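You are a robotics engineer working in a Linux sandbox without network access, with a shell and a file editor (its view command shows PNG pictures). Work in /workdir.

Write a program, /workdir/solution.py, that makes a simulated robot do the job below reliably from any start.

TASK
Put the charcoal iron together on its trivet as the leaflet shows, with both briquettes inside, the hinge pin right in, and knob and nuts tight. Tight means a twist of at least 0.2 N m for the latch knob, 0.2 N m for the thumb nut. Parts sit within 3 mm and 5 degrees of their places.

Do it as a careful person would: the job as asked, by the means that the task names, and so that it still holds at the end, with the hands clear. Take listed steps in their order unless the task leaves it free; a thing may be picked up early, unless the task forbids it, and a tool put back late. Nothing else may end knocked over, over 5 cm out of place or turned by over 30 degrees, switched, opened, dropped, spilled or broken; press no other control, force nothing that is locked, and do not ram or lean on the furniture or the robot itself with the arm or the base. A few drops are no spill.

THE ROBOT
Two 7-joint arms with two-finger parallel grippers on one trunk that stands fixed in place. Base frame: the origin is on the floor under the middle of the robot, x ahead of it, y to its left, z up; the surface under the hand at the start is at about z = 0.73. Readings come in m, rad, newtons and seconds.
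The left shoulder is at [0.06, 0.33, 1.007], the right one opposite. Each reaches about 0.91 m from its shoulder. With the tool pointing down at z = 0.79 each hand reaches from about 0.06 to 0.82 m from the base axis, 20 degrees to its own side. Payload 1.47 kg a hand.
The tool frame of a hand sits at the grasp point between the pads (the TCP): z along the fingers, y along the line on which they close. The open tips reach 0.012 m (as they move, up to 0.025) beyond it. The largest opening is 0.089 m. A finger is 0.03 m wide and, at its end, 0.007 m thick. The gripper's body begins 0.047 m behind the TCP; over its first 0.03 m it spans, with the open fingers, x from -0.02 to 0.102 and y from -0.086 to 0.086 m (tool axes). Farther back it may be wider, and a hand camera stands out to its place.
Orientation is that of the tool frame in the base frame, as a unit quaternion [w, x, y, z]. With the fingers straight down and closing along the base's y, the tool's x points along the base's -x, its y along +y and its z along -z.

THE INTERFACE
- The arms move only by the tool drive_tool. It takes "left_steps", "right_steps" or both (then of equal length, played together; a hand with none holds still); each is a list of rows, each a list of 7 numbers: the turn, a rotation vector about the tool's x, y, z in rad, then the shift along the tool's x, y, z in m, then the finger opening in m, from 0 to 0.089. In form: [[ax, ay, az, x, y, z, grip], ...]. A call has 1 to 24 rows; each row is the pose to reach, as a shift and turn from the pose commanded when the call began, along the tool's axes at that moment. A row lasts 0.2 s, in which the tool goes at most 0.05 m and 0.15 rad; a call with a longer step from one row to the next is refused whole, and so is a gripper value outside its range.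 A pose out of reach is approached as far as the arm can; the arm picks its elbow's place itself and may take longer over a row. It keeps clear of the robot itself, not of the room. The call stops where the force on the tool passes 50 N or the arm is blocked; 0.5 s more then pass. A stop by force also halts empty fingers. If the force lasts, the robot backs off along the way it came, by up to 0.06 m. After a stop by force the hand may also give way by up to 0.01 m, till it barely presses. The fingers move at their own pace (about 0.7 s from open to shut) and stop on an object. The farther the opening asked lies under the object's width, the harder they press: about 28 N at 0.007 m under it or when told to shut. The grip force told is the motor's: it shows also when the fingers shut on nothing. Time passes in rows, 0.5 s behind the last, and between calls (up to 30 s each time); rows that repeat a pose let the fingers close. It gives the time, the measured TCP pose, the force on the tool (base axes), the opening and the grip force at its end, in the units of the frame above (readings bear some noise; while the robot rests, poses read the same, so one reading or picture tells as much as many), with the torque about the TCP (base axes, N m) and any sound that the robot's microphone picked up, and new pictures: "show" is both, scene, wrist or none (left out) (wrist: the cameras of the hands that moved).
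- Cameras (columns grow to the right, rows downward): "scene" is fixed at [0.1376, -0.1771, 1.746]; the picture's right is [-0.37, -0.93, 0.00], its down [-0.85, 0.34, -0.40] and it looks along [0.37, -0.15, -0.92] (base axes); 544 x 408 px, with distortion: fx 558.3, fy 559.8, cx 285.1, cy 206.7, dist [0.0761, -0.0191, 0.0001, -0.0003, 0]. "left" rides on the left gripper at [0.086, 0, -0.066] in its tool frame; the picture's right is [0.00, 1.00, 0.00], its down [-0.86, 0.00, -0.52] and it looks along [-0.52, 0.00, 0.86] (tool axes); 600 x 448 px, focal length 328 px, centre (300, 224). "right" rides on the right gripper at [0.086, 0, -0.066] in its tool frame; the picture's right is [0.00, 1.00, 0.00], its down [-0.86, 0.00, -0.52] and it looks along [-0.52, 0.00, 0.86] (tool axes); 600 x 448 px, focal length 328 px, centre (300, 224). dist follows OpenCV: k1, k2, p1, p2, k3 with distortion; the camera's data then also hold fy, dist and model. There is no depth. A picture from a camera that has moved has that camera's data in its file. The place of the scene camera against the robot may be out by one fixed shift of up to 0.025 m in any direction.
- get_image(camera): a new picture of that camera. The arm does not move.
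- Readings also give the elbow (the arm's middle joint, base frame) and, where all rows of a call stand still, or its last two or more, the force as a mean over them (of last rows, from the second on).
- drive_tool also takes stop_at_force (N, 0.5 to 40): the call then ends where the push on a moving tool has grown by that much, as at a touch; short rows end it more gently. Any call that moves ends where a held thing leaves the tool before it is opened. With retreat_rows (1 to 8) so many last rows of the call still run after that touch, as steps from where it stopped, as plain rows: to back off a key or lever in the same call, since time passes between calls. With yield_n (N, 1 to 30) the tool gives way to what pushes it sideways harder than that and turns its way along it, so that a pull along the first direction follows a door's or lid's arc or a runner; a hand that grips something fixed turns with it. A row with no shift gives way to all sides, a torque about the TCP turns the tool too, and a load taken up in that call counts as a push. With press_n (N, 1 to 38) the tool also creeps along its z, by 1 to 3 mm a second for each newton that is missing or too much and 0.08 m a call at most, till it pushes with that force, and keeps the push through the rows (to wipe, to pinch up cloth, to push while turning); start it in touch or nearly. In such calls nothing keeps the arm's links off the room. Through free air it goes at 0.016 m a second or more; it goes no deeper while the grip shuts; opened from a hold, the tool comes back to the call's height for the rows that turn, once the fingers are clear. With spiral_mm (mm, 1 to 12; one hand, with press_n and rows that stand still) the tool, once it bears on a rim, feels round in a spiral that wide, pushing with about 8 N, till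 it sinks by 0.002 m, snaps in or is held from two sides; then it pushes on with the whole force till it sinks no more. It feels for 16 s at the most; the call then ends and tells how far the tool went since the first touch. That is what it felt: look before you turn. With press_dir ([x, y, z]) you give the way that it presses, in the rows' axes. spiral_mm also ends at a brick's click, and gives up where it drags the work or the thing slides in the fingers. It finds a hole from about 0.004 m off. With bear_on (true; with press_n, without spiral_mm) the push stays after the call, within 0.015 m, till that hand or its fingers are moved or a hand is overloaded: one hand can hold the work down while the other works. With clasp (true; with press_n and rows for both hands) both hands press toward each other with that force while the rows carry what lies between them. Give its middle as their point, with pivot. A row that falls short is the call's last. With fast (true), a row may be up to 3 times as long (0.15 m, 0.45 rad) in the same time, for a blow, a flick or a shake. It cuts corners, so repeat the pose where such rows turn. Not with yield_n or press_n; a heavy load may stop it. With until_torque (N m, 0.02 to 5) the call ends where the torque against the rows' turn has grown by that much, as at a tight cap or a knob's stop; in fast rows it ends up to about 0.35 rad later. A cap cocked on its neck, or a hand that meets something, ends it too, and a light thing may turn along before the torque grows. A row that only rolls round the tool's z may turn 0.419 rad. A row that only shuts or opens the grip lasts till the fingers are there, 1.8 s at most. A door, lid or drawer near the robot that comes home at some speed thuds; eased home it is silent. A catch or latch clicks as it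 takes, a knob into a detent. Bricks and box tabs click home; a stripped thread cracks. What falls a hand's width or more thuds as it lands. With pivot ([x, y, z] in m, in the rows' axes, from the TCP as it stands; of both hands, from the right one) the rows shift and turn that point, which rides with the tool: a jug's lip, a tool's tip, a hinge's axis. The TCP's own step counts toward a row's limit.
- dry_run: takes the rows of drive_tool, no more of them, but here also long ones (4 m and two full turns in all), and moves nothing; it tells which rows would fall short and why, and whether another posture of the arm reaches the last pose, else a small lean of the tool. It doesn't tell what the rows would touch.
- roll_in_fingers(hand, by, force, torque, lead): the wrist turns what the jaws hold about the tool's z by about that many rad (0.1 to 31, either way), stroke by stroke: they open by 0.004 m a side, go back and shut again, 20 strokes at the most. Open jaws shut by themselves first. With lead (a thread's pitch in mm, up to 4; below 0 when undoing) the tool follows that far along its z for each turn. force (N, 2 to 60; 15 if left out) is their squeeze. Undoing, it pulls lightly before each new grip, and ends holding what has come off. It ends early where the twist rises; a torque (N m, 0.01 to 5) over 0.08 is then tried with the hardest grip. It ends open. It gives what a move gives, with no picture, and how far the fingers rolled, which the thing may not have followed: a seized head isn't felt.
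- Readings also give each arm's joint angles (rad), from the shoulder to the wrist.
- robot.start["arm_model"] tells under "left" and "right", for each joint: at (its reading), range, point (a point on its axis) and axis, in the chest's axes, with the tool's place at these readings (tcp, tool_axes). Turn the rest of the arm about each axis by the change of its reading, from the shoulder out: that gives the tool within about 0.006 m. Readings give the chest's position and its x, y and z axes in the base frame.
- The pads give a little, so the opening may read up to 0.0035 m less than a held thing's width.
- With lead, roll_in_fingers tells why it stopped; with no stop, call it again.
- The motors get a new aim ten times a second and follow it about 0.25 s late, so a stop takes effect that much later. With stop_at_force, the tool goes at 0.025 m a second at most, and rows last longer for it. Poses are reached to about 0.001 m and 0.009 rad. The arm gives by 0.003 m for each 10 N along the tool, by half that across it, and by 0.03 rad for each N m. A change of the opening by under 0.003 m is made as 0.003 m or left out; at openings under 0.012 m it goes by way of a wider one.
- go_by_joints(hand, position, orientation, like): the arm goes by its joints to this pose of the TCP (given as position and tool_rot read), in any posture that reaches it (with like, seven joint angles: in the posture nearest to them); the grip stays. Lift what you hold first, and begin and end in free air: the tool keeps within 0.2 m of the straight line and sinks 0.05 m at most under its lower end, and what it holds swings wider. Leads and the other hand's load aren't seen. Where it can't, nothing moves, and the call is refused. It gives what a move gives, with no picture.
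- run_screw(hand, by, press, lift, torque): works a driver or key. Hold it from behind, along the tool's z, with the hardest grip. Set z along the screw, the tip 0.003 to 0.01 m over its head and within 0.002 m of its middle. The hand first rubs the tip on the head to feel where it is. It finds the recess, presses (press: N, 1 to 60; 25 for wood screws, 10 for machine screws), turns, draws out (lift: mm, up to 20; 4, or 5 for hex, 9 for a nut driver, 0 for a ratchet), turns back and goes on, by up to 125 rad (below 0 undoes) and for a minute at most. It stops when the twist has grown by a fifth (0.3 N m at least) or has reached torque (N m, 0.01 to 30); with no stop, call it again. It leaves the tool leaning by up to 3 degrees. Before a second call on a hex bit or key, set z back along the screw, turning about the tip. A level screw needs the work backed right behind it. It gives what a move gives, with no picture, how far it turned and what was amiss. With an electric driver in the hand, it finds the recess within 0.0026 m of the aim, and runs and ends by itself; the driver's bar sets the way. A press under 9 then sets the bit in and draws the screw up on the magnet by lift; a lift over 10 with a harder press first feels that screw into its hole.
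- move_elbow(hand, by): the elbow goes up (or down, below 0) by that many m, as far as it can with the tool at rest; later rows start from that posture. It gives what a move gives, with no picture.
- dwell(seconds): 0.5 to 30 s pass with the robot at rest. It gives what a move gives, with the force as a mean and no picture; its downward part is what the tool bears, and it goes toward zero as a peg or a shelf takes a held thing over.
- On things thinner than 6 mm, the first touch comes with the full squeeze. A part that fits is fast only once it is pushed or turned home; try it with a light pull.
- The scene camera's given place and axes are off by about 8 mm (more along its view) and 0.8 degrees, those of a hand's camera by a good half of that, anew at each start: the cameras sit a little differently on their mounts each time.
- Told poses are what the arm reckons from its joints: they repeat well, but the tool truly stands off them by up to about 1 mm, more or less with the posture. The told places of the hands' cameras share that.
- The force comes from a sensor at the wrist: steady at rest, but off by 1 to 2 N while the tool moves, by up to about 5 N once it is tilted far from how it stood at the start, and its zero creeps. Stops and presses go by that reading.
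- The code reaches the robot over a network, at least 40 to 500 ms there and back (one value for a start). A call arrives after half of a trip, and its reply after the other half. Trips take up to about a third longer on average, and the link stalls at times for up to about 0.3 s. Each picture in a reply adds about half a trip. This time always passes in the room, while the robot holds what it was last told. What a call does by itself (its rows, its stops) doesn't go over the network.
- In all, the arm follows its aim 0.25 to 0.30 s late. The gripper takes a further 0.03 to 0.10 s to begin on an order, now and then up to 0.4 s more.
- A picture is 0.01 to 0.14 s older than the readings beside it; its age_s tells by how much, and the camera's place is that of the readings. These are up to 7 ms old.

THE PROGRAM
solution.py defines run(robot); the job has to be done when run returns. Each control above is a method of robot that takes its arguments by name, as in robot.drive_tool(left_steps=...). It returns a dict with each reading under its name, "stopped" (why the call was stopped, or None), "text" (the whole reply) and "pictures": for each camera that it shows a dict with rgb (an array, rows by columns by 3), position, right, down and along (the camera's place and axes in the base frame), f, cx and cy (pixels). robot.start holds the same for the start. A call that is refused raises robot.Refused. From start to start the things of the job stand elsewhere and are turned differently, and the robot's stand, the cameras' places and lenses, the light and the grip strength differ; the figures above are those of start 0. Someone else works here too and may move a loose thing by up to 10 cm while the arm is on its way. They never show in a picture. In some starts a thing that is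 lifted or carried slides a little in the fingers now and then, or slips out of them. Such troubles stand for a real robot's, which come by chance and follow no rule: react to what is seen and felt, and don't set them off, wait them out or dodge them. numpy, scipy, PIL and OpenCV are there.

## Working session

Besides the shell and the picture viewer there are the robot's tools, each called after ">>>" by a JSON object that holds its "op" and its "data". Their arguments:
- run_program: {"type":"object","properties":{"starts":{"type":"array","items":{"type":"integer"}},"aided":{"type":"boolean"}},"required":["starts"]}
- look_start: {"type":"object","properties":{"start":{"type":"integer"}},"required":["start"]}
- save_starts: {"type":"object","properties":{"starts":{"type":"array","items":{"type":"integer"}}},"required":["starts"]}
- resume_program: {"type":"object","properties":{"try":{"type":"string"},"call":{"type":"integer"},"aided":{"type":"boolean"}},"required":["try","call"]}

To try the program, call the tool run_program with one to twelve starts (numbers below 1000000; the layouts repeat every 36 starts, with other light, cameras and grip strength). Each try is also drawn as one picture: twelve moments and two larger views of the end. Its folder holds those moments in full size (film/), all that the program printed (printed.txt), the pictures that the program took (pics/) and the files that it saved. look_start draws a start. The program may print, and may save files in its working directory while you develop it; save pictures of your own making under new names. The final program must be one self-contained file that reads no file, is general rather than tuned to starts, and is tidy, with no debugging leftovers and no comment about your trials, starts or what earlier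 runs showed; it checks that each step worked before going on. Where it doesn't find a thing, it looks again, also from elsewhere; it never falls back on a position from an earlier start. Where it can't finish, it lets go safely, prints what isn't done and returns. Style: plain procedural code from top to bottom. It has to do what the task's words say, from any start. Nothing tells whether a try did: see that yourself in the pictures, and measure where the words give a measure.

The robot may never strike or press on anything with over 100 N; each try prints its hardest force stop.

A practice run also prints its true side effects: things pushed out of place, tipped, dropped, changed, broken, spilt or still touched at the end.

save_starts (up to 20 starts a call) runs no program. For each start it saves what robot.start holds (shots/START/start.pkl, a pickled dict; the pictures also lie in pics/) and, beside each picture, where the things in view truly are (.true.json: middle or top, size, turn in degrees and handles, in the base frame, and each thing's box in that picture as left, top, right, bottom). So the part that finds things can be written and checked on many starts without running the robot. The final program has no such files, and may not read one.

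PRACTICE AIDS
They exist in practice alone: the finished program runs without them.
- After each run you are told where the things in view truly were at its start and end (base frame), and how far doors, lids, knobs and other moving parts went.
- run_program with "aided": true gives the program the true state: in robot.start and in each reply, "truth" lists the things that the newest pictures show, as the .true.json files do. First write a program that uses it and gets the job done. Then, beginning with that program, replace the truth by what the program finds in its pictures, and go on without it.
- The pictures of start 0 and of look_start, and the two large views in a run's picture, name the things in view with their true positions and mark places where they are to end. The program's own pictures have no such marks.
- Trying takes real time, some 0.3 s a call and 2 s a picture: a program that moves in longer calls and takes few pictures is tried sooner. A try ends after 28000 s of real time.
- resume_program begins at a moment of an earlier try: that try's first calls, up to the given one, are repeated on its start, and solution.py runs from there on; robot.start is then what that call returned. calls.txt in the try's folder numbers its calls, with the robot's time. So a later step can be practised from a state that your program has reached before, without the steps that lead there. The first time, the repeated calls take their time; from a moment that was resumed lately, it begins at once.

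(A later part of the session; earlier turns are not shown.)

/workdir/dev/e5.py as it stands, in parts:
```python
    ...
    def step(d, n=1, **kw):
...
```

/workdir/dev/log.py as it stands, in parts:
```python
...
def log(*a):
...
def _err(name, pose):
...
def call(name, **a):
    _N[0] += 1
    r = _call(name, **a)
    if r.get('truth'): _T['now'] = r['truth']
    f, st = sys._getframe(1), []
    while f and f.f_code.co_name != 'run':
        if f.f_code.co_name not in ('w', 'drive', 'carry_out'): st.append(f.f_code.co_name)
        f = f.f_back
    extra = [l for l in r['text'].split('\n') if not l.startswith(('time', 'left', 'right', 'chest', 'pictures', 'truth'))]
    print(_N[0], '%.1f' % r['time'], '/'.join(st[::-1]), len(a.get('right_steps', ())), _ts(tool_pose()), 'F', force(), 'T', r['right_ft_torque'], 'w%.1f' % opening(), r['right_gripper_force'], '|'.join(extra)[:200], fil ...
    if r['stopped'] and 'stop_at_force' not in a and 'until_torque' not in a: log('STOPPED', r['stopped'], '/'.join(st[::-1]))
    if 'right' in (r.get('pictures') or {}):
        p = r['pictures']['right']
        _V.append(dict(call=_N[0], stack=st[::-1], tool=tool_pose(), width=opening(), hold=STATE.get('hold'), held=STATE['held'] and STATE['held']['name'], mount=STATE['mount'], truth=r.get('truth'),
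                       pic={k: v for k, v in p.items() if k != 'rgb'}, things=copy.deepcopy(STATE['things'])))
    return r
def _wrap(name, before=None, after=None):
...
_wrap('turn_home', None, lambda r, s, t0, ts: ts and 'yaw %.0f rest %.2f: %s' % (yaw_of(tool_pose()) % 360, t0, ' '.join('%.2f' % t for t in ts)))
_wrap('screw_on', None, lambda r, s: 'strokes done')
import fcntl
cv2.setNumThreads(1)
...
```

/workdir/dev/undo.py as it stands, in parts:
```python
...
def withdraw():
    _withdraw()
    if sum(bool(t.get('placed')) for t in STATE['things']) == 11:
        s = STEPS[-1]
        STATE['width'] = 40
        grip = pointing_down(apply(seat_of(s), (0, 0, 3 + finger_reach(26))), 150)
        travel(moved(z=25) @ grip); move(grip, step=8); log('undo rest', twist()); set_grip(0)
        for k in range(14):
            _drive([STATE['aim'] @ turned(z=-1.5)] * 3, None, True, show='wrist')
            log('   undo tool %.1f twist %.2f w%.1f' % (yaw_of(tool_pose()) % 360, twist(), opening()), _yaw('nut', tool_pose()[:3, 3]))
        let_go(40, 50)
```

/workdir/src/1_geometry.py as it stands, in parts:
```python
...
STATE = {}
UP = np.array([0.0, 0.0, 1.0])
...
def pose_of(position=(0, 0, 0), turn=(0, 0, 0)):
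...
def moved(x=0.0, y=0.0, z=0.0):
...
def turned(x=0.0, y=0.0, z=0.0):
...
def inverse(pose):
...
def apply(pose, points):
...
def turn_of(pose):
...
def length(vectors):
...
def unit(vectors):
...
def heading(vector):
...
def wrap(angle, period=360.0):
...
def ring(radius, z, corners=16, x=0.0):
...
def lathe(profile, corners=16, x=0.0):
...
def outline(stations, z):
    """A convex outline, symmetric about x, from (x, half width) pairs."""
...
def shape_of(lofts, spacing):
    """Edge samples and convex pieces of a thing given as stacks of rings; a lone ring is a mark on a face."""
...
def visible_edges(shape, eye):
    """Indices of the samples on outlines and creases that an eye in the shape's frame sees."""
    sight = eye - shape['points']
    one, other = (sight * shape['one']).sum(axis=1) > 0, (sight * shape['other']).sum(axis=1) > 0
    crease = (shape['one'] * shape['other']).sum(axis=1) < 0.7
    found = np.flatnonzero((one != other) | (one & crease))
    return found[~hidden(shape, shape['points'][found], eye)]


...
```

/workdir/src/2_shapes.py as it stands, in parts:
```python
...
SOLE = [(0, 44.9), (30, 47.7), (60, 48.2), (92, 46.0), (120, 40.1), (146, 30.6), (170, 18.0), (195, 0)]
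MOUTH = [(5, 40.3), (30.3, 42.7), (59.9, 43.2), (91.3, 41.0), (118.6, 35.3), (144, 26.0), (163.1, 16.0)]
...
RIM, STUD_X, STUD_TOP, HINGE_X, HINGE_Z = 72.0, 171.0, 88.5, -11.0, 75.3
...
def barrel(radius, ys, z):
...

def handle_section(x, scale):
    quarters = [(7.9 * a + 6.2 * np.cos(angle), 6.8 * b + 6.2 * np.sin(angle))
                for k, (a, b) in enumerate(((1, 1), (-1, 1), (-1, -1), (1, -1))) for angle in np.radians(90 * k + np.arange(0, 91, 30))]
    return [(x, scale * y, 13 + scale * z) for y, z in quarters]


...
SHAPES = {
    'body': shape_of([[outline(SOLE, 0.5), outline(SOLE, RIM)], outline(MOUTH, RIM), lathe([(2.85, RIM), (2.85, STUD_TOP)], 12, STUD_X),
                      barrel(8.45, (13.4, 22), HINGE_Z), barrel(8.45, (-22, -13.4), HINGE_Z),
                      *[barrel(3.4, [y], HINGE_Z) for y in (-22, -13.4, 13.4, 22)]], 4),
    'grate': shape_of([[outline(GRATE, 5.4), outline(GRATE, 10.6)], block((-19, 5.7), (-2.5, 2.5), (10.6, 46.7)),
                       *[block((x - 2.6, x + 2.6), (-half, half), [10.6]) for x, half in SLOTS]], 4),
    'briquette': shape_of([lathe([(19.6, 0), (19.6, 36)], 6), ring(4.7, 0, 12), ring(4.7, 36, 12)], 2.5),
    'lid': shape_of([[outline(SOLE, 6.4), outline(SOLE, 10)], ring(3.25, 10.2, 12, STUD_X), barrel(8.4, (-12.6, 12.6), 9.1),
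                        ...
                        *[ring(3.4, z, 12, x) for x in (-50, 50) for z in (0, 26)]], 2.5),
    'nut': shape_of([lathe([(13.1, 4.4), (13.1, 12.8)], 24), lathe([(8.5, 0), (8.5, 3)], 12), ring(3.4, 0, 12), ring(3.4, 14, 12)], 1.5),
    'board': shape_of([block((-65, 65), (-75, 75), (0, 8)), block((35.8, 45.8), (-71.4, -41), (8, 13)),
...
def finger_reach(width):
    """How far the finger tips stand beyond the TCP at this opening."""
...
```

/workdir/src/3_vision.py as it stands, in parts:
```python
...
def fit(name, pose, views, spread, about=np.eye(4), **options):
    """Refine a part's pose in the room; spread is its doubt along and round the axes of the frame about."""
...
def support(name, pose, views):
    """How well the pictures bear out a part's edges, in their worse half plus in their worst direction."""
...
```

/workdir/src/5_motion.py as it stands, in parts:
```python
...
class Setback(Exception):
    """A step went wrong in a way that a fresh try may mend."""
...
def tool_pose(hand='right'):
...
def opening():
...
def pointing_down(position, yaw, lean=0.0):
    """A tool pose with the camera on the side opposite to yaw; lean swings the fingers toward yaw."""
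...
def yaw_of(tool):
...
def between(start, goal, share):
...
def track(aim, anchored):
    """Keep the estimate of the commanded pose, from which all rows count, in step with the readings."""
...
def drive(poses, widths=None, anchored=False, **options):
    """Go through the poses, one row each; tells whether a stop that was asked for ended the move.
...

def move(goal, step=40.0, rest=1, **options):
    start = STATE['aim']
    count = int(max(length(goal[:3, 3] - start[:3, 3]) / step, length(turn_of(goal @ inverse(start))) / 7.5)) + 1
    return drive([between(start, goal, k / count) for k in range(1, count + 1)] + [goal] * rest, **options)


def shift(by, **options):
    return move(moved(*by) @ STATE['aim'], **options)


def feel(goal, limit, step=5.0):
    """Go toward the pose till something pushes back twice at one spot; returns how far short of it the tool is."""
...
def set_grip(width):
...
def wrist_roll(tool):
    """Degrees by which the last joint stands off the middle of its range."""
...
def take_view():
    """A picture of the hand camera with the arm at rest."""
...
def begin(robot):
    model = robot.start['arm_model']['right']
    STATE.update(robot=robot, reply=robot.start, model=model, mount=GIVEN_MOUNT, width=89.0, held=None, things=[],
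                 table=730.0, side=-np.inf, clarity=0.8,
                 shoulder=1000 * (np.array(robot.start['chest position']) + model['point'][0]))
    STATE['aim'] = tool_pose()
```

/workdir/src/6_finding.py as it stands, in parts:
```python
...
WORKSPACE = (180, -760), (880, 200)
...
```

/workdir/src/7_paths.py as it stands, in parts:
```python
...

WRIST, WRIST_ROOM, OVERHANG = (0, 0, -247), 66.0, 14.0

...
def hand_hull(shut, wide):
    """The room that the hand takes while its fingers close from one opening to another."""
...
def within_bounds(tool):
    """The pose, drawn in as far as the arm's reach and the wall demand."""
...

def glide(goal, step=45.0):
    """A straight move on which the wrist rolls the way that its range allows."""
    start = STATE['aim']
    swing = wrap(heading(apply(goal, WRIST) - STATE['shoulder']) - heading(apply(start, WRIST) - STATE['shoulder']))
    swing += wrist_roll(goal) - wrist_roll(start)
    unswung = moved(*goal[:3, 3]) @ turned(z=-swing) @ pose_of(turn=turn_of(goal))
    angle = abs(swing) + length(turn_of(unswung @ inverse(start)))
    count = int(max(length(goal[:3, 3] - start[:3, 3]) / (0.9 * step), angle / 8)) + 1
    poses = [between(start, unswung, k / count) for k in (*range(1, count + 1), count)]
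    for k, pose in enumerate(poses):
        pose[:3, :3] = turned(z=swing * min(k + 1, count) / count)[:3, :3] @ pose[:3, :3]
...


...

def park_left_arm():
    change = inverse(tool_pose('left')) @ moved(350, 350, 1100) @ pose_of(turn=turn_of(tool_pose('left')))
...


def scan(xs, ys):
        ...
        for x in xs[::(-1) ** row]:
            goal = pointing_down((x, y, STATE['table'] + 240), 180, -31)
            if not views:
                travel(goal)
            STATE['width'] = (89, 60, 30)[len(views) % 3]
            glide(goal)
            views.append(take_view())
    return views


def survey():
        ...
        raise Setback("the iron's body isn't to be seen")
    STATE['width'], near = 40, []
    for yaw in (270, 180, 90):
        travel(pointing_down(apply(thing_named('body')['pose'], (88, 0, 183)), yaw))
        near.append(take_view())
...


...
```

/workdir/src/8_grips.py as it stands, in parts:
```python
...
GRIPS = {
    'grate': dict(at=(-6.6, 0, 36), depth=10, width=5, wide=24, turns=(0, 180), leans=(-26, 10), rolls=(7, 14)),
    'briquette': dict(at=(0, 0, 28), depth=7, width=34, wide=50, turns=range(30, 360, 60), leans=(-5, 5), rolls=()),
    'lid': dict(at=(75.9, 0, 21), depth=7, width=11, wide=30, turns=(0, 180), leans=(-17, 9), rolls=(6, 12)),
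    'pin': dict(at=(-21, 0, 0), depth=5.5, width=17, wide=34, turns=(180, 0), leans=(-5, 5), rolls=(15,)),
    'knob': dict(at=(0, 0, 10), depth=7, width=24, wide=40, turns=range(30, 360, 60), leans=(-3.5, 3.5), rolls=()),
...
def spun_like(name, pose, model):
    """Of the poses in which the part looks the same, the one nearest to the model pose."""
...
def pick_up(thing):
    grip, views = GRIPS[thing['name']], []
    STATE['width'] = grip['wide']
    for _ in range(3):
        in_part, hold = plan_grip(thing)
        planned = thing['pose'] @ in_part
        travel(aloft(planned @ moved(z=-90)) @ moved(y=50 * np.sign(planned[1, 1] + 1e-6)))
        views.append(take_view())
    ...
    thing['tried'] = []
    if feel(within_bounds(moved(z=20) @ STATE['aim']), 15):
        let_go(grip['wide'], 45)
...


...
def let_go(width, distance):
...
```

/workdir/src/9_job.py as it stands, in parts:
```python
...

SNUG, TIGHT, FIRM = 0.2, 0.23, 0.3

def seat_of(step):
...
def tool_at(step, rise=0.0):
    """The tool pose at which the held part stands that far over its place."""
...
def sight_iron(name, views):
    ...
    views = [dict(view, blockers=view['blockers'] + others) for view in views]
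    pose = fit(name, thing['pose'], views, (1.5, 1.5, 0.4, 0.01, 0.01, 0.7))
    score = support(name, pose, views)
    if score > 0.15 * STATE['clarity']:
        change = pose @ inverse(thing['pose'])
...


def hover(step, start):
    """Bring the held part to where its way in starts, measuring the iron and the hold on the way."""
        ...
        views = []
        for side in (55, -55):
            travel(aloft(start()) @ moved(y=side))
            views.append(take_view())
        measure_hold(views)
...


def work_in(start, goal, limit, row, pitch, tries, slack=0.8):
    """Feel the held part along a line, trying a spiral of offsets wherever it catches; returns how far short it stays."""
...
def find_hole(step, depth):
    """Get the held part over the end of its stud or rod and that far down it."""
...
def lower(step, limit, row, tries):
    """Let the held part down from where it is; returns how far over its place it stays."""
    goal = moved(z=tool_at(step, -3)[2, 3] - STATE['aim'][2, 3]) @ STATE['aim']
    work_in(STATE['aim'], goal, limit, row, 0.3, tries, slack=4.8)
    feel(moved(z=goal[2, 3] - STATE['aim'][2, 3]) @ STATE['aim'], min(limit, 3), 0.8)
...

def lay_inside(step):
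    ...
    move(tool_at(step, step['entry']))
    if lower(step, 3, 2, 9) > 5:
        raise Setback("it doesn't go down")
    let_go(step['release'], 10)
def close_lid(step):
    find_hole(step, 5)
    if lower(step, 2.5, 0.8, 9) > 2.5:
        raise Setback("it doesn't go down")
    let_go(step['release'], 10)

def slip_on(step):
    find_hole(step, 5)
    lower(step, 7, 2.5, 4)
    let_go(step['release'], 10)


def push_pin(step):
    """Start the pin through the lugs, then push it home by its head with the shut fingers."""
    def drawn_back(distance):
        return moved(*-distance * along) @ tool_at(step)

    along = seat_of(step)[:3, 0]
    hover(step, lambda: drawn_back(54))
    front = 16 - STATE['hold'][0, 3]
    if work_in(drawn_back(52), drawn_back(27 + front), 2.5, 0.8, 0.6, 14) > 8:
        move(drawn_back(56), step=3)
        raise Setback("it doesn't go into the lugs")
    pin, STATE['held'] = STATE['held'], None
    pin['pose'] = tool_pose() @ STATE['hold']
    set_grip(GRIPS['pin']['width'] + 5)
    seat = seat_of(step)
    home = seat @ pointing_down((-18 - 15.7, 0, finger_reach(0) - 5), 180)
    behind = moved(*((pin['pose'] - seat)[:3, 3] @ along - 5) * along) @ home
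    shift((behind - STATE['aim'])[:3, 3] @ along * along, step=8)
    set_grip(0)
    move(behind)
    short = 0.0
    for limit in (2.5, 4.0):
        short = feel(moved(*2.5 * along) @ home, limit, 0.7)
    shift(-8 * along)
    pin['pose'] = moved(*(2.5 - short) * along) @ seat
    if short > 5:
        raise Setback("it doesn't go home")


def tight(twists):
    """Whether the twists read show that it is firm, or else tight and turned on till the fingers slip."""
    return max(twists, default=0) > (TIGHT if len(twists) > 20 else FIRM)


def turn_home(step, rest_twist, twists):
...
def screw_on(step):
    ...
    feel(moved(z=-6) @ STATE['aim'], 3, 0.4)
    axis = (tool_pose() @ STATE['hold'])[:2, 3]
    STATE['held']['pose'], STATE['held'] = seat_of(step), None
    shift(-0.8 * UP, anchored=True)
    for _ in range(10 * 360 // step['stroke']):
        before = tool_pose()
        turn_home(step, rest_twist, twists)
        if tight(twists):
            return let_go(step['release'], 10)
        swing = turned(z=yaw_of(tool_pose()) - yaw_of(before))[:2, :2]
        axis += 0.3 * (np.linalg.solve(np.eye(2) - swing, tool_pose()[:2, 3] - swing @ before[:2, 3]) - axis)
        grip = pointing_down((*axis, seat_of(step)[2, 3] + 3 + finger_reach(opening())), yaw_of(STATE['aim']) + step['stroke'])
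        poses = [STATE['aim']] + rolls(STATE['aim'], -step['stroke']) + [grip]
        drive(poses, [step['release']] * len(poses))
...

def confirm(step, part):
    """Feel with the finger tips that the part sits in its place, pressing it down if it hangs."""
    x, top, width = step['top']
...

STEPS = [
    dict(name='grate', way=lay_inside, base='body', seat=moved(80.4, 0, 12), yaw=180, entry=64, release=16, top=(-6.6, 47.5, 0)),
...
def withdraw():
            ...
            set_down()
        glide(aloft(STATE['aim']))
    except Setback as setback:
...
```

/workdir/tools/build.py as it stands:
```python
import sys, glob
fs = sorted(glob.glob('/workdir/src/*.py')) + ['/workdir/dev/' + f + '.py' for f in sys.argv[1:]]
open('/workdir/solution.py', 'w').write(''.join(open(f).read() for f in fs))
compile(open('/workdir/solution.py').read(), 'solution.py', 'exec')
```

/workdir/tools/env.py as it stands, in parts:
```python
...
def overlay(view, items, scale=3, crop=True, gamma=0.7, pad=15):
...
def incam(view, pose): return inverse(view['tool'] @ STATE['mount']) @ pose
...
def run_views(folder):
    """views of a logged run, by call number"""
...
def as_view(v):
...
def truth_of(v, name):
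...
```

View /workdir/tmp/m.png

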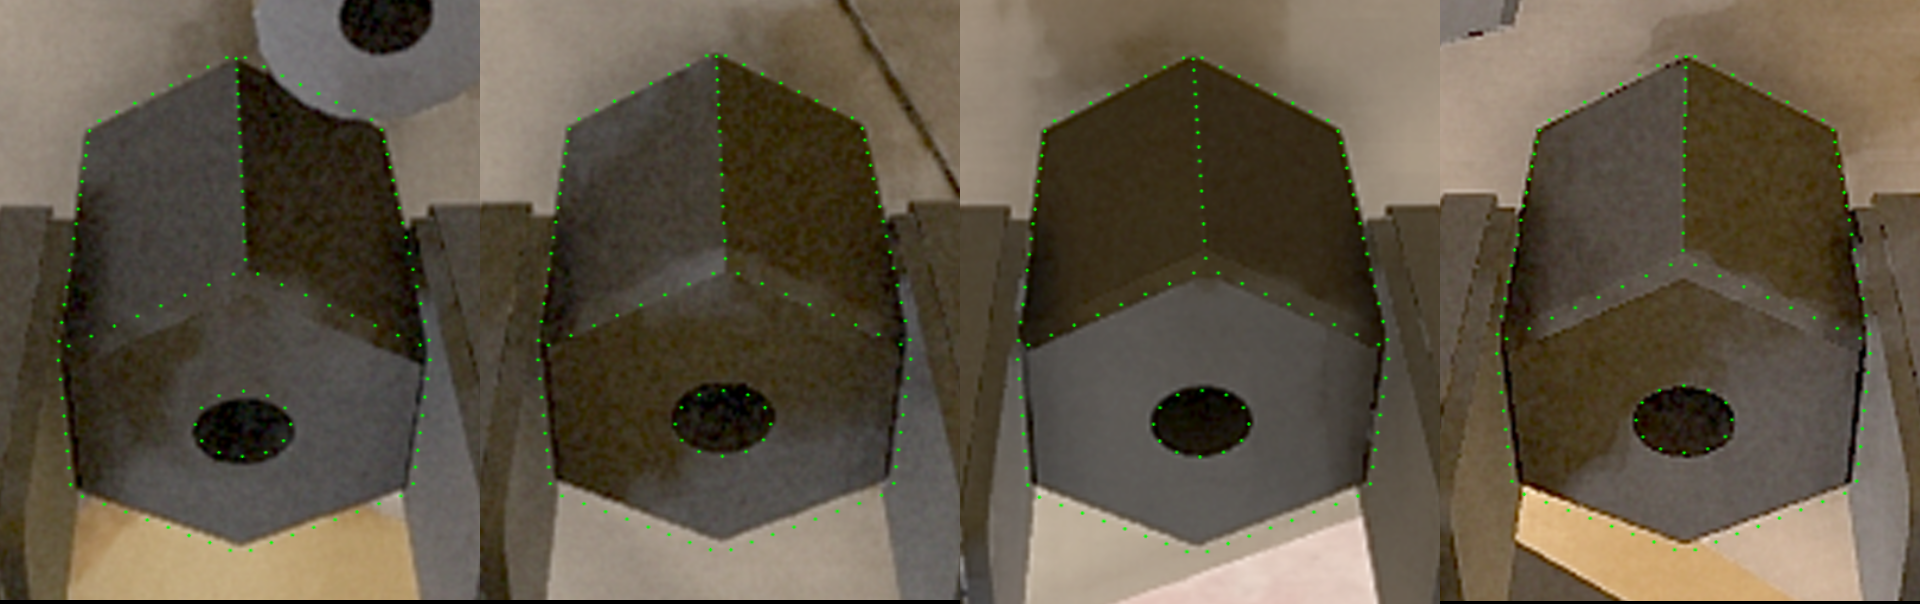

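```bash
cd /workdir && sed -i "s/crease = (shape\['one'\] \* shape\['other'\]).sum(axis=1) < 0.7$/crease = (shape['one'] * shape['other']).sum(axis=1) < 0.75/" src/1_geometry.py && grep -n "crease =" src/1_geometry.py && cat > tmp/q.py <<'E'
exec(open('/workdir/tools/env.py').read())
from scipy.optimize import minimize
D=[]
for s in range(12):
    V=run_views(f'025_start{s}')
    for k,v in V.items():
        if v['held']=='briquette' and 'fetch' in v['stack']:
            w=as_view(v); w['blockers']=[]; w['tool']=np.eye(4); D.append((w,v['mount'],v['hold']))
D=D[::2]
def mk(p):
    R,cr,ch,hr,H=p
    return shape_of([lathe([(R-cr,18-H),(R,18-H+ch),(R,18+H-ch),(R-cr,18+H)],6),ring(hr,18-H,12),ring(hr,18+H,12)],2.5)
def ev(shape,show=False):
    SHAPES['briquette']=shape; sc=[]; ds=[]
    for w,m,h in D:
        STATE['mount']=m
        f=fit('briquette',h,[w],(0.8,0.2,0.8,0.05,1,0.3),sweeps=(1,),rounds=3); sc.append(support('briquette',f,[w]))
        ds.append([*(f-h)[:3,3],-np.degrees(np.arctan2(f[0,2],-f[2,2]))])
    if show: print(np.mean(ds,0),np.std(ds,0))
    return np.mean(sc)
print(len(D),ev(SHAPES['briquette'],1))
p=np.array([19.7,1.3,1.13,4.8,18.]); best=ev(mk(p),1); print(best)
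for it in range(2):
    for d in ([1,0,0,0,0],[0,1,.87,0,0],[0,0,0,1,0],[0,0,0,0,1]):
        for sg in (1,-1):
            while True:
                q=p+sg*np.array(d)*(0.2,0.1)[it]; e=ev(mk(q))
                if e<=best: break
                p,best=q,e
    print(p,best)
ev(mk(p),1)
E
OMP_NUM_THREADS=1 python3 tmp/q.py
cat > tmp/q.py <<'E'
exec(open('/workdir/tools/env.py').read())
ims=[]; V=run_views('024_start0'); done=set()
for k,v in V.items():
    n=v['held']
    if n and n not in done and n!='briquette' and 'fetch' in v['stack']:
        done.add(n); w=as_view(v); w['blockers']=[]; w['tool']=np.eye(4)
        f=fit(n,v['hold'],[w],(0.6,0.15,0.15,0.05,0.25,0.15))
        im=overlay(w,[(SHAPES[n],incam(w,f))],3,gamma=0.55)
        sc=min(470/im.shape[1],470/im.shape[0]); im=cv2.resize(im,None,fx=sc,fy=sc,interpolation=cv2.INTER_AREA)
        ims.append(np.pad(im,((0,472-im.shape[0]),(0,472-im.shape[1]),(0,0))))
ims+= [0*ims[0]]*(8-len(ims))
cv2.imwrite('tmp/m.png',np.vstack([np.hstack(ims[:4]),np.hstack(ims[4:])])[:,:,::-1])
E
python3 tmp/q.py
```

```text
127:    crease = (shape['one'] * shape['other']).sum(axis=1) < 0.75
[-1.03  0.03  1.87  1.59] [0.3  0.05 0.29 1.06]
13 0.591300586844666
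[0.05 0.02 0.26 0.07] [0.25 0.02 0.25 0.74]
0.8615178347537641
[19.5  1.5  1.3  4.8 18. ] 0.8985833025758819
[19.5  1.5  1.3  4.9 18.1] 0.9021597715563348
[ 0.71  0.01 -0.54 -0.52] [0.26 0.02 0.24 0.75]
```

View /workdir/tmp/m.png

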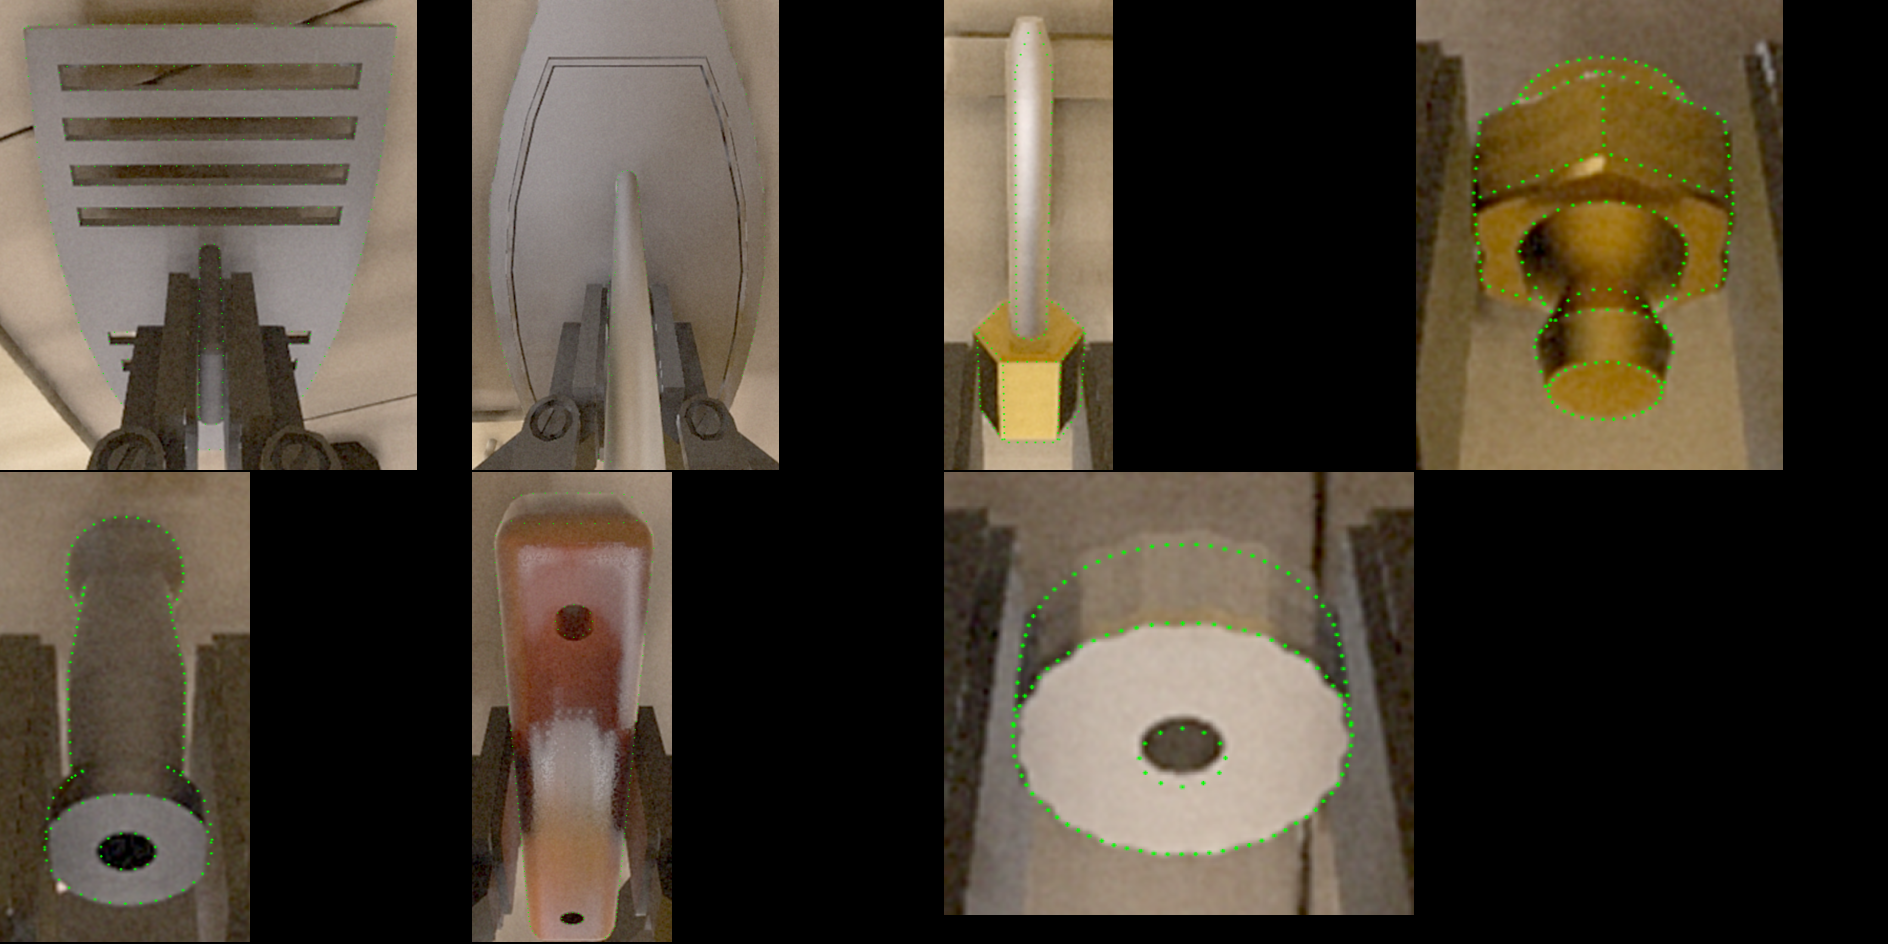

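```bash
cd /workdir && python3 - <<'E'
import re
s=open('src/2_shapes.py').read()
s=s.replace("lathe([(19.6, 0), (19.6, 36)], 6), ring(4.7, 0, 12), ring(4.7, 36, 12)]","lathe([(18.2, 0), (19.7, 1.3), (19.7, 34.7), (18.2, 36)], 6), ring(4.9, 0, 12), ring(4.9, 36, 12)]")
open('src/2_shapes.py','w').write(s)
E
cat > tmp/q.py <<'E'
exec(open('/workdir/tools/env.py').read())
V=run_views('024_start0'); H=[];G=[]
for k,v in V.items():
    if v['held']=='nut':
        w=as_view(v); w['blockers']=[]; w['tool']=np.eye(4); H.append((w,v['hold']))
ks=[k for k in V if k>632 and 'pick_up' in V[k]['stack']]
for g in (ks[:3],ks[3:]):
    ws=[as_view(V[k]) for k in g]
    P=min(truth_of(V[g[-1]],'nut'),key=lambda P:length(P[:3,3]-ws[-1]['tool'][:3,3])); G.append((ws,moved(z=-1)@P))
def mk(p):
    R,lo,hi,hr,hz=p
    return shape_of([lathe([(R,lo),(R,hi)],24),lathe([(8.5,0),(8.5,3)],12),ring(hr,0,12),ring(hr,hz,12)],1.5)
def ev(p):
    SHAPES['nut']=mk(p); a=[];b=[];d=[];e=[]
    for w,h in H:
        f=fit('nut',moved(0,0,28)@turned(y=180),[w],(0.8,0.2,0.8,0.05,0.3,0.3),sweeps=(1,),rounds=3); a.append(support('nut',f,[w])); d.append(f[:3,3])
    for ws,P in G:
        f=fit('nut',P,ws,(1,1,1,.01,.01,.01)); b.append(support('nut',f,ws)); e.append(f[:3,3]-P[:3,3])
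    print(p,'held %.2f'%np.mean(a),np.mean(d[:4],0),np.mean(d[4:],0),'table %.2f'%np.mean(b),np.mean(e,0))
for p in ([13.1,4.4,12.8,3.4,14],[13.1,4,14,3.3,14],[13.0,4,14,3.3,14],[12.9,4,14,3.2,14],[13.0,4.5,14,3.2,14],[13.0,5,14,3.2,14],[13.0,3.5,14,3.2,14],[13.0,4,13.6,3.2,14]): ev(p)
E
OMP_NUM_THREADS=1 python3 tmp/q.py
```

```text
[13.1, 4.4, 12.8, 3.4, 14] held 0.68 [-0.24  0.04 28.42] [-0.34  0.03 27.25] table 0.93 [-0.    1.32  0.52]
[13.1, 4, 14, 3.3, 14] held 0.78 [-1.14  0.07 29.98] [-1.88 -0.02 29.27] table 1.05 [ 0.15  1.7  -0.84]
[13.0, 4, 14, 3.3, 14] held 0.78 [-0.79  0.08 29.65] [-1.57 -0.06 28.97] table 1.03 [ 0.09  1.53 -0.51]
[12.9, 4, 14, 3.2, 14] held 0.78 [-0.44  0.1  29.31] [-1.06 -0.07 28.51] table 1.00 [ 0.03  1.38 -0.18]
[13.0, 4.5, 14, 3.2, 14] held 0.72 [-0.03  0.04 29.05] [-0.61  0.   28.23] table 1.00 [ 0.04  1.4  -0.39]
[13.0, 5, 14, 3.2, 14] held 0.58 [ 0.21 -0.   29.  ] [-0.04  0.05 27.88] table 0.96 [-0.01  1.34 -0.32]
[13.0, 3.5, 14, 3.2, 14] held 0.76 [-1.57  0.14 30.25] [-2.21 -0.07 29.44] table 1.04 [ 0.13  1.65 -0.59]
[13.0, 4, 13.6, 3.2, 14] held 0.69 [-0.4   0.05 29.06] [-0.93 -0.01 28.14] table 1.01 [ 0.04  1.42 -0.09]
```

```bash
cd /workdir && cp -r src tmp/src_025 && python3 - <<'E'
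def sub(f,a,b,n=1):
    s=open(f).read(); assert s.count(a)>=1,(f,a); assert n!=1 or s.count(a)==1,(f,a); open(f,'w').write(s.replace(a,b))
def cut(f,a,b,new):
    s=open(f).read(); i=s.index(a); j=s.index(b,i) if b else len(s); open(f,'w').write(s[:i]+new+s[j:])
f='src/2_shapes.py'
sub(f,"lathe([(13.1, 4.4), (13.1, 12.8)], 24), lathe([(8.5, 0), (8.5, 3)], 12), ring(3.4, 0, 12), ring(3.4, 14, 12)]","lathe([(12.9, 4), (12.9, 14)], 24), lathe([(8.5, 0), (8.5, 3)], 12), ring(3.2, 0, 12), ring(3.2, 14, 12)]")
sub(f,'''def handle_section(''','''def body_shape():
    """The body, with the edges of a solid block but hollow to hands and eyes."""
    fittings = [lathe([(2.85, RIM), (2.85, STUD_TOP)], 12, STUD_X), barrel(8.45, (13.4, 22), HINGE_Z), barrel(8.45, (-22, -13.4), HINGE_Z)]
    outer, inner = outline(SOLE, RIM), outline(MOUTH + [(MOUTH[-1][0], 0)], RIM)
    tops = np.stack([outer, np.roll(outer, -1, axis=0), np.roll(inner, -1, axis=0), inner], axis=1)
    hollow = shape_of([[outline(SOLE, 0.5), outline(SOLE, 12)], *[[top * (1, 1, 12 / RIM), top] for top in tops], *fittings], 4)
    solid = shape_of([[outline(SOLE, 0.5), outer], outline(MOUTH, RIM), *fittings,
                      *[barrel(3.4, [y], HINGE_Z) for y in (-22, -13.4, 13.4, 22)]], 4)
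    return dict(solid, corners=hollow['corners'], planes=hollow['planes'], starts=hollow['starts'])


def handle_section(''')
cut(f,"    'body': shape_of([[outline(SOLE, 0.5)","    'grate'","    'body': body_shape(),\n")

f='src/5_motion.py'
cut(f,"def move(goal","def shift",'''def line(start, goal, step):
    count = int(max(length(goal[:3, 3] - start[:3, 3]) / step, length(turn_of(goal @ inverse(start))) / 8.2)) + 1
    return [between(start, goal, k / count) for k in range(1, count + 1)]


def move(goal, step=30.0, rest=1, **options):
    return drive(line(STATE['aim'], goal, step) + [goal] * rest, **options)


''')
sub(f,"table=730.0, side=-np.inf, clarity=0.8,","table=730.0, side=-np.inf, area=None, clarity=0.8,")

f='src/7_paths.py'
sub(f,"WRIST, WRIST_ROOM, OVERHANG = (0, 0, -247), 66.0, 14.0","WRIST, WRIST_ROOM, OVERHANG, MAP_CELL = (0, 0, -247), 66.0, 14.0, 5")
cut(f,"def glide(","def park_left_arm",'''def ground():
    """A map of the height to keep: clear of the things known, and higher where the table hasn't been searched."""
    def paint(points, height):
        cv2.fillConvexPoly(heights, cv2.convexHull(np.int32((points[:, :2] - low) / MAP_CELL)), float(height))

    def disc(radius):
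        return cv2.getStructuringElement(cv2.MORPH_ELLIPSE, (2 * radius // MAP_CELL + 1,) * 2)

    low, high = np.array(WORKSPACE)
    heights = np.full((high - low)[::-1] // MAP_CELL, STATE['table'] + 85, np.float32)
    if STATE['area'] is not None:
        paint(STATE['area'][:, 0], STATE['table'] + 15)
        heights = cv2.erode(heights, disc(65))
    pieces = [apply(thing['pose'], corners) for thing in STATE['things'] if thing is not STATE['held'] for corners in SHAPES[thing['name']]['corners']]
    for corners in sorted(pieces, key=lambda corners: corners[:, 2].max()):
        paint(corners, max(corners[:, 2].max(), STATE['table'] + 15))
    return cv2.dilate(heights, disc(25)) + 15


def least_height(tool, heights):
    """The lowest z at which the hand and what it holds pass over the map."""
    points = hand_hull(0, round(max(opening(), STATE['width'])))['points']
    if STATE['held']:
        points = np.vstack([points, apply(STATE['hold'], SHAPES[STATE['held']['name']]['points'])])
    points = apply(tool, points)
    columns, rows = np.clip((points[:, :2] - WORKSPACE[0]) // MAP_CELL, 0, np.array(heights.shape[::-1]) - 1).astype(int).T
    return tool[2, 3] + (heights[rows, columns] - points[:, 2]).max()


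def aloft(tool):
    return moved(z=max(least_height(tool, ground()) - tool[2, 3], 0)) @ tool


def sweep(start, goal):
    """Poses on a straight line along which the wrist rolls the way that its range allows."""
    swing = wrap(heading(apply(goal, WRIST) - STATE['shoulder']) - heading(apply(start, WRIST) - STATE['shoulder']))
    swing += wrist_roll(goal) - wrist_roll(start)
    unswung = moved(*goal[:3, 3]) @ turned(z=-swing) @ pose_of(turn=turn_of(goal))
    angle = abs(swing) + length(turn_of(unswung @ inverse(start)))
    shares = np.linspace(0, 1, int(max(length(goal[:3, 3] - start[:3, 3]) / 22, angle / 8)) + 2)
    poses = [between(start, unswung, share) for share in shares]
    for share, pose in zip(shares, poses):
        pose[:3, :3] = turned(z=swing * share)[:3, :3] @ pose[:3, :3]
    return [within_bounds(pose) for pose in poses]


def elbow_swing():
    """How far the elbow stands out to the right of the upright plane through shoulder and wrist."""
    outward = unit(np.cross(apply(tool_pose(), WRIST) - STATE['shoulder'], UP))
    return (1000 * np.array(STATE['reply']['right_elbow']) - STATE['shoulder']) @ outward


def travel(goal):
    """Go to the pose by a way that rises over what stands between and comes down only past it."""
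    if elbow_swing() > 90:
        call('move_elbow', hand='right', by=0.2)
        track(STATE['aim'], False)
    poses, heights = sweep(STATE['aim'], goal), ground()
    least = [least_height(pose, heights) for pose in poses]
    zs = [max(pose[2, 3], *least[max(k - 1, 0):k + 2]) for k, pose in enumerate(poses)]
    way = [moved(z=min(max(zs[:k + 1]), max(zs[k:])) - pose[2, 3]) @ pose for k, pose in enumerate(poses)]
    way = [STATE['aim'], way[0], *way, way[-1], poses[-1]]
    drive([within_bounds(pose) for start, end in zip(way, way[1:]) for pose in line(start, end, 30)])


''')
sub(f,'''            goal = pointing_down((x, y, STATE['table'] + 240), 180, -31)
            if not views:
                travel(goal)
            STATE['width'] = (89, 60, 30)[len(views) % 3]
            glide(goal)
''','''            STATE['width'] = (89, 60, 30)[len(views) % 3] if views else STATE['width']
            travel(pointing_down((x, y, STATE['table'] + 240), 180, -31))
''')

f='src/8_grips.py'
sub(f,"travel(aloft(planned @ moved(z=-90)) @ moved(y=50 * np.sign(planned[1, 1] + 1e-6)))","travel(aloft(planned @ moved(y=50 * np.sign(planned[1, 1] + 1e-6), z=-115)))")
sub(f,"STATE['aim']), 15):","STATE['aim']), 6 + grip.get('weight', 0)):")
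sub(f,"'grate': dict(at=(-6.6, 0, 36), ","'grate': dict(at=(-6.6, 0, 36), weight=4, ")
sub(f,"'lid': dict(at=(75.9, 0, 21), ","'lid': dict(at=(75.9, 0, 21), weight=8, ")

f='src/9_job.py'
cut(f,"    pose = fit(name, thing['pose'], views, (1.5","    if score > 0.15",'''    near, far = (fit(name, thing['pose'], views, (doubt, doubt, 0.4, 0.01, 0.01, 0.5 * doubt)) for doubt in (1.5, 6))
    pose = far if support(name, far, views) > 1.2 * support(name, near, views) + 0.05 else near
    score = support(name, pose, views)
''')
sub(f,'''        for side in (55, -55):
            travel(aloft(start()) @ moved(y=side))
''','''        for pose in sorted((aloft(aloft(start()) @ moved(y=side)) for side in (55, -55)), key=lambda pose: length((pose - STATE['aim'])[:2, 3])):
            travel(pose)
''')
sub(f,"tool_at(step, -3)[2, 3]","tool_at(step, -5)[2, 3]")
sub(f,"slack=4.8)","slack=6.8)")
sub(f,"    if lower(step, 3, 2, 9) > 5:\n        raise Setback(\"it doesn't go down\")","    if abs(lower(step, 3, 2, 9)) > 4:\n        raise Setback(\"it doesn't come down on its place\")")
sub(f,"    if lower(step, 2.5, 0.8, 9) > 2.5:\n        raise Setback(\"it doesn't go down\")","    if abs(lower(step, 2.5, 0.8, 9)) > 2.5:\n        raise Setback(\"it doesn't come down on its place\")")
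cut(f,"def slip_on(","def tight(",'''def slip_on(step):
    """Slide a part down its rod; if it binds on the way, let it go and press it down with the finger tips."""
    find_hole(step, 5)
    part, high = STATE['held'], lower(step, 7, 2.5, 4)
    let_go(step['release'], 10)
    if high > 2:
        top = apply(seat_of(step), (0, 0, SHAPES[step['name']]['points'][:, 2].max()))
        touch = pointing_down(top + finger_reach(13) * UP, yaw_of(STATE['aim']))
        shift((touch[2, 3] + high + 8 - STATE['aim'][2, 3]) * UP, step=15)
        STATE['width'] = 13
        move(moved(z=high + 8) @ touch, rest=2)
        high = feel(moved(z=-4) @ touch, 8, 2) - 4
        shift(15 * UP)
        part['pose'] = moved(z=high) @ seat_of(step)
    if abs(high) > 3.5:
        raise Setback("it doesn't come down on its place")


def push_pin(step):
    """Start the pin through the lugs, then push it home by its head with the edge of one finger."""
    def drawn_back(distance):
        return moved(*-distance * along) @ tool_at(step)

    along, width = seat_of(step)[:3, 0], GRIPS['pin']['width'] + 6
    hover(step, lambda: drawn_back(54))
    front = 16 - STATE['hold'][0, 3]
    if work_in(drawn_back(52), drawn_back(27 + front), 2.5, 0.8, 0.6, 14) > 8:
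        move(drawn_back(56), step=3)
        raise Setback("it doesn't go into the lugs")
    pin, seat = STATE['held'], seat_of(step)
    pin['pose'], STATE['held'] = tool_pose() @ STATE['hold'], None
    set_grip(width)
    home = seat @ pointing_down((-18 - 15.7, width / 2 + 4.6, finger_reach(width) - 5), 180)
    behind = moved(*((pin['pose'] - seat)[:3, 3] @ along - 5) * along) @ home
    shift((behind - STATE['aim'])[:3, 3] @ along * along, step=8)
    move(behind)
    for limit in (2.5, 4.0):
        short = feel(moved(*3 * along) @ home, limit, 0.7)
    shift(-8 * along)
    pin['pose'] = moved(*(3 - short) * along) @ seat
    if not 0 < short < 5.5:
        raise Setback("it doesn't go home")


''')
sub(f,"    axis = (tool_pose() @ STATE['hold'])[:2, 3]\n","    axis, rise = (tool_pose() @ STATE['hold'])[:2, 3], tool_pose()[2, 3] - tool_at(step)[2, 3]\n")
sub(f,"    for _ in range(10 * 360 // step['stroke']):","    for turns in np.arange(0, 10, step['stroke'] / 360):")
sub(f,'''        if tight(twists):
            return let_go(step['release'], 10)
''','''        if tight(twists):
            let_go(step['release'], 10)
            if rise - turns * PITCH > 3:
                raise Setback('it binds before it is down')
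            return
''')
sub(f,"SNUG, TIGHT, FIRM = 0.2, 0.23, 0.3","SNUG, TIGHT, FIRM, PITCH = 0.2, 0.23, 0.3, 1.0")
cut(f,"def confirm(","STEPS = [","")
import re
s=open(f).read()
s=re.sub(r", top=\([^)]*\)(, press=\d+)?","",s)
s=s.replace("            confirm(step, part)\n","            part.update(placed=True, pose=spun_like(step['name'], seat_of(step), part['pose']))\n").replace("glide(aloft(STATE['aim']))","travel(aloft(moved(z=max(STATE['table'] + 280 - STATE['aim'][2, 3], 0)) @ STATE['aim']))")
open(f,'w').write(s)

f='dev/log.py'
sub(f,"'w%.1f' % opening(), r['right_gripper_force'],","'w%.1f' % opening(), r['right_gripper_force'], 'el%.0f' % elbow_swing(),")
sub(f,"    if r['stopped'] and 'stop_at","    if name == 'move_elbow': log('ELBOW now %.0f' % elbow_swing(), r['text'][-150:].replace('\\n', '|'))\n    if r['stopped'] and 'stop_at")
sub(f,"_wrap('screw_on', None, lambda r, s: 'strokes done')","_wrap('screw_on', None, lambda r, s: 'strokes done')\n_wrap('withdraw', None, lambda r: STATE['robot'].start.get('truth') and take_view() and 'FINAL ' + ' '.join(_err(t['name'], t['pose']).replace('err', t['name']) for t in STATE['things'] if t.get('placed')))")
E
sed -n '/^def hover/,/^def work_in/p' src/9_job.py; python3 tools/build.py log undo; OMP_NUM_THREADS=1 python3 tools/stock.py 0 9
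```

```text
def hover(step, start):
    """Bring the held part to where its way in starts, measuring the iron and the hold on the way."""
    for _ in range(3):
        views = []
        for pose in sorted((aloft(aloft(start()) @ moved(y=side)) for side in (55, -55)), key=lambda pose: length((pose - STATE['aim'])[:2, 3])):
            travel(pose)
            views.append(take_view())
        measure_hold(views)
        sight_iron(step['base'], views)
        if not ready_to_place(step['name'], STATE['hold']):
            raise Setback('it has slid in the fingers')
        travel(moved(z=10) @ start())
        views.append(take_view())
        sight_iron(step['base'], views)
        if measure_hold(views[-1:]) < 2:
            return


def work_in(start, goal, limit, row, pitch, tries, slack=0.8):
0 14 tab 729.0 side -360 15s bod 0.94 gra 0.89 han 0.74 lid 0.62 nut 0.98 nut 0.94 pil 0.84 bri 0.80 pil 0.79 bri 0.79 kno 0.74 pin 0.69
9 14 tab 728.5 side -362 15s bod 0.89 gra 0.98 han 0.84 lid 0.66 nut 0.93 nut 0.89 pil 0.87 bri 0.82 bri 0.81 pil 0.79 pin 0.66 kno 0.62
```

```bash
cd /workdir && cat > tools/ed.py <<'E'
def sub(f,a,b,n=1):
    s=open(f).read(); assert s.count(a)>=1,(f,a); assert n!=1 or s.count(a)==1,(f,a); open(f,'w').write(s.replace(a,b))
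def cut(f,a,b,new):
    s=open(f).read(); i=s.index(a); j=s.index(b,i) if b else len(s); open(f,'w').write(s[:i]+new+s[j:])
E
python3 - <<'E'
exec(open('tools/ed.py').read())
f='src/7_paths.py'
sub(f,'''def travel(goal):
    """Go to the pose by a way that rises over what stands between and comes down only past it."""
''','''def travel(goal, width=None):
    """Go to the pose by a way that rises over what stands between and comes down only past it.

    The fingers take the new opening once they have risen.
    """
''')
sub(f,"    poses, heights = sweep(STATE['aim'], goal), ground()\n","    before, STATE['width'] = STATE['width'], width or STATE['width']\n    poses, heights = sweep(STATE['aim'], goal), ground()\n")
cut(f,"    way = [STATE['aim'], way[0]","def park_left",'''    rise = line(STATE['aim'], way[0], 30)
    onward = [pose for start, end in zip(way[:1] + way + way[-1:], way + way[-1:] + poses[-1:]) for pose in line(start, end, 30)]
    drive([within_bounds(pose) for pose in rise + onward], [before] * len(rise) + [STATE['width']] * len(onward))


''')
sub(f,'''            STATE['width'] = (89, 60, 30)[len(views) % 3] if views else STATE['width']
            travel(pointing_down((x, y, STATE['table'] + 240), 180, -31))
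''','''            travel(pointing_down((x, y, STATE['table'] + 240), 180, -31), (89, 60, 30)[len(views) % 3])
''')
sub(f,"    STATE['width'], near = 40, []\n","    near = []\n")
sub(f,"(88, 0, 183)), yaw))","(88, 0, 183)), yaw), 40)")
f='src/8_grips.py'
sub(f,"    STATE['width'] = grip['wide']\n","")
sub(f,"z=-115)))","z=-115)), grip['wide'])")
sub('dev/undo.py',"        STATE['width'] = 40\n","")
sub('dev/undo.py',"travel(moved(z=25) @ grip);","travel(moved(z=25) @ grip, 40);")
E
python3 tools/build.py log undo
```

```text
(no output)
```

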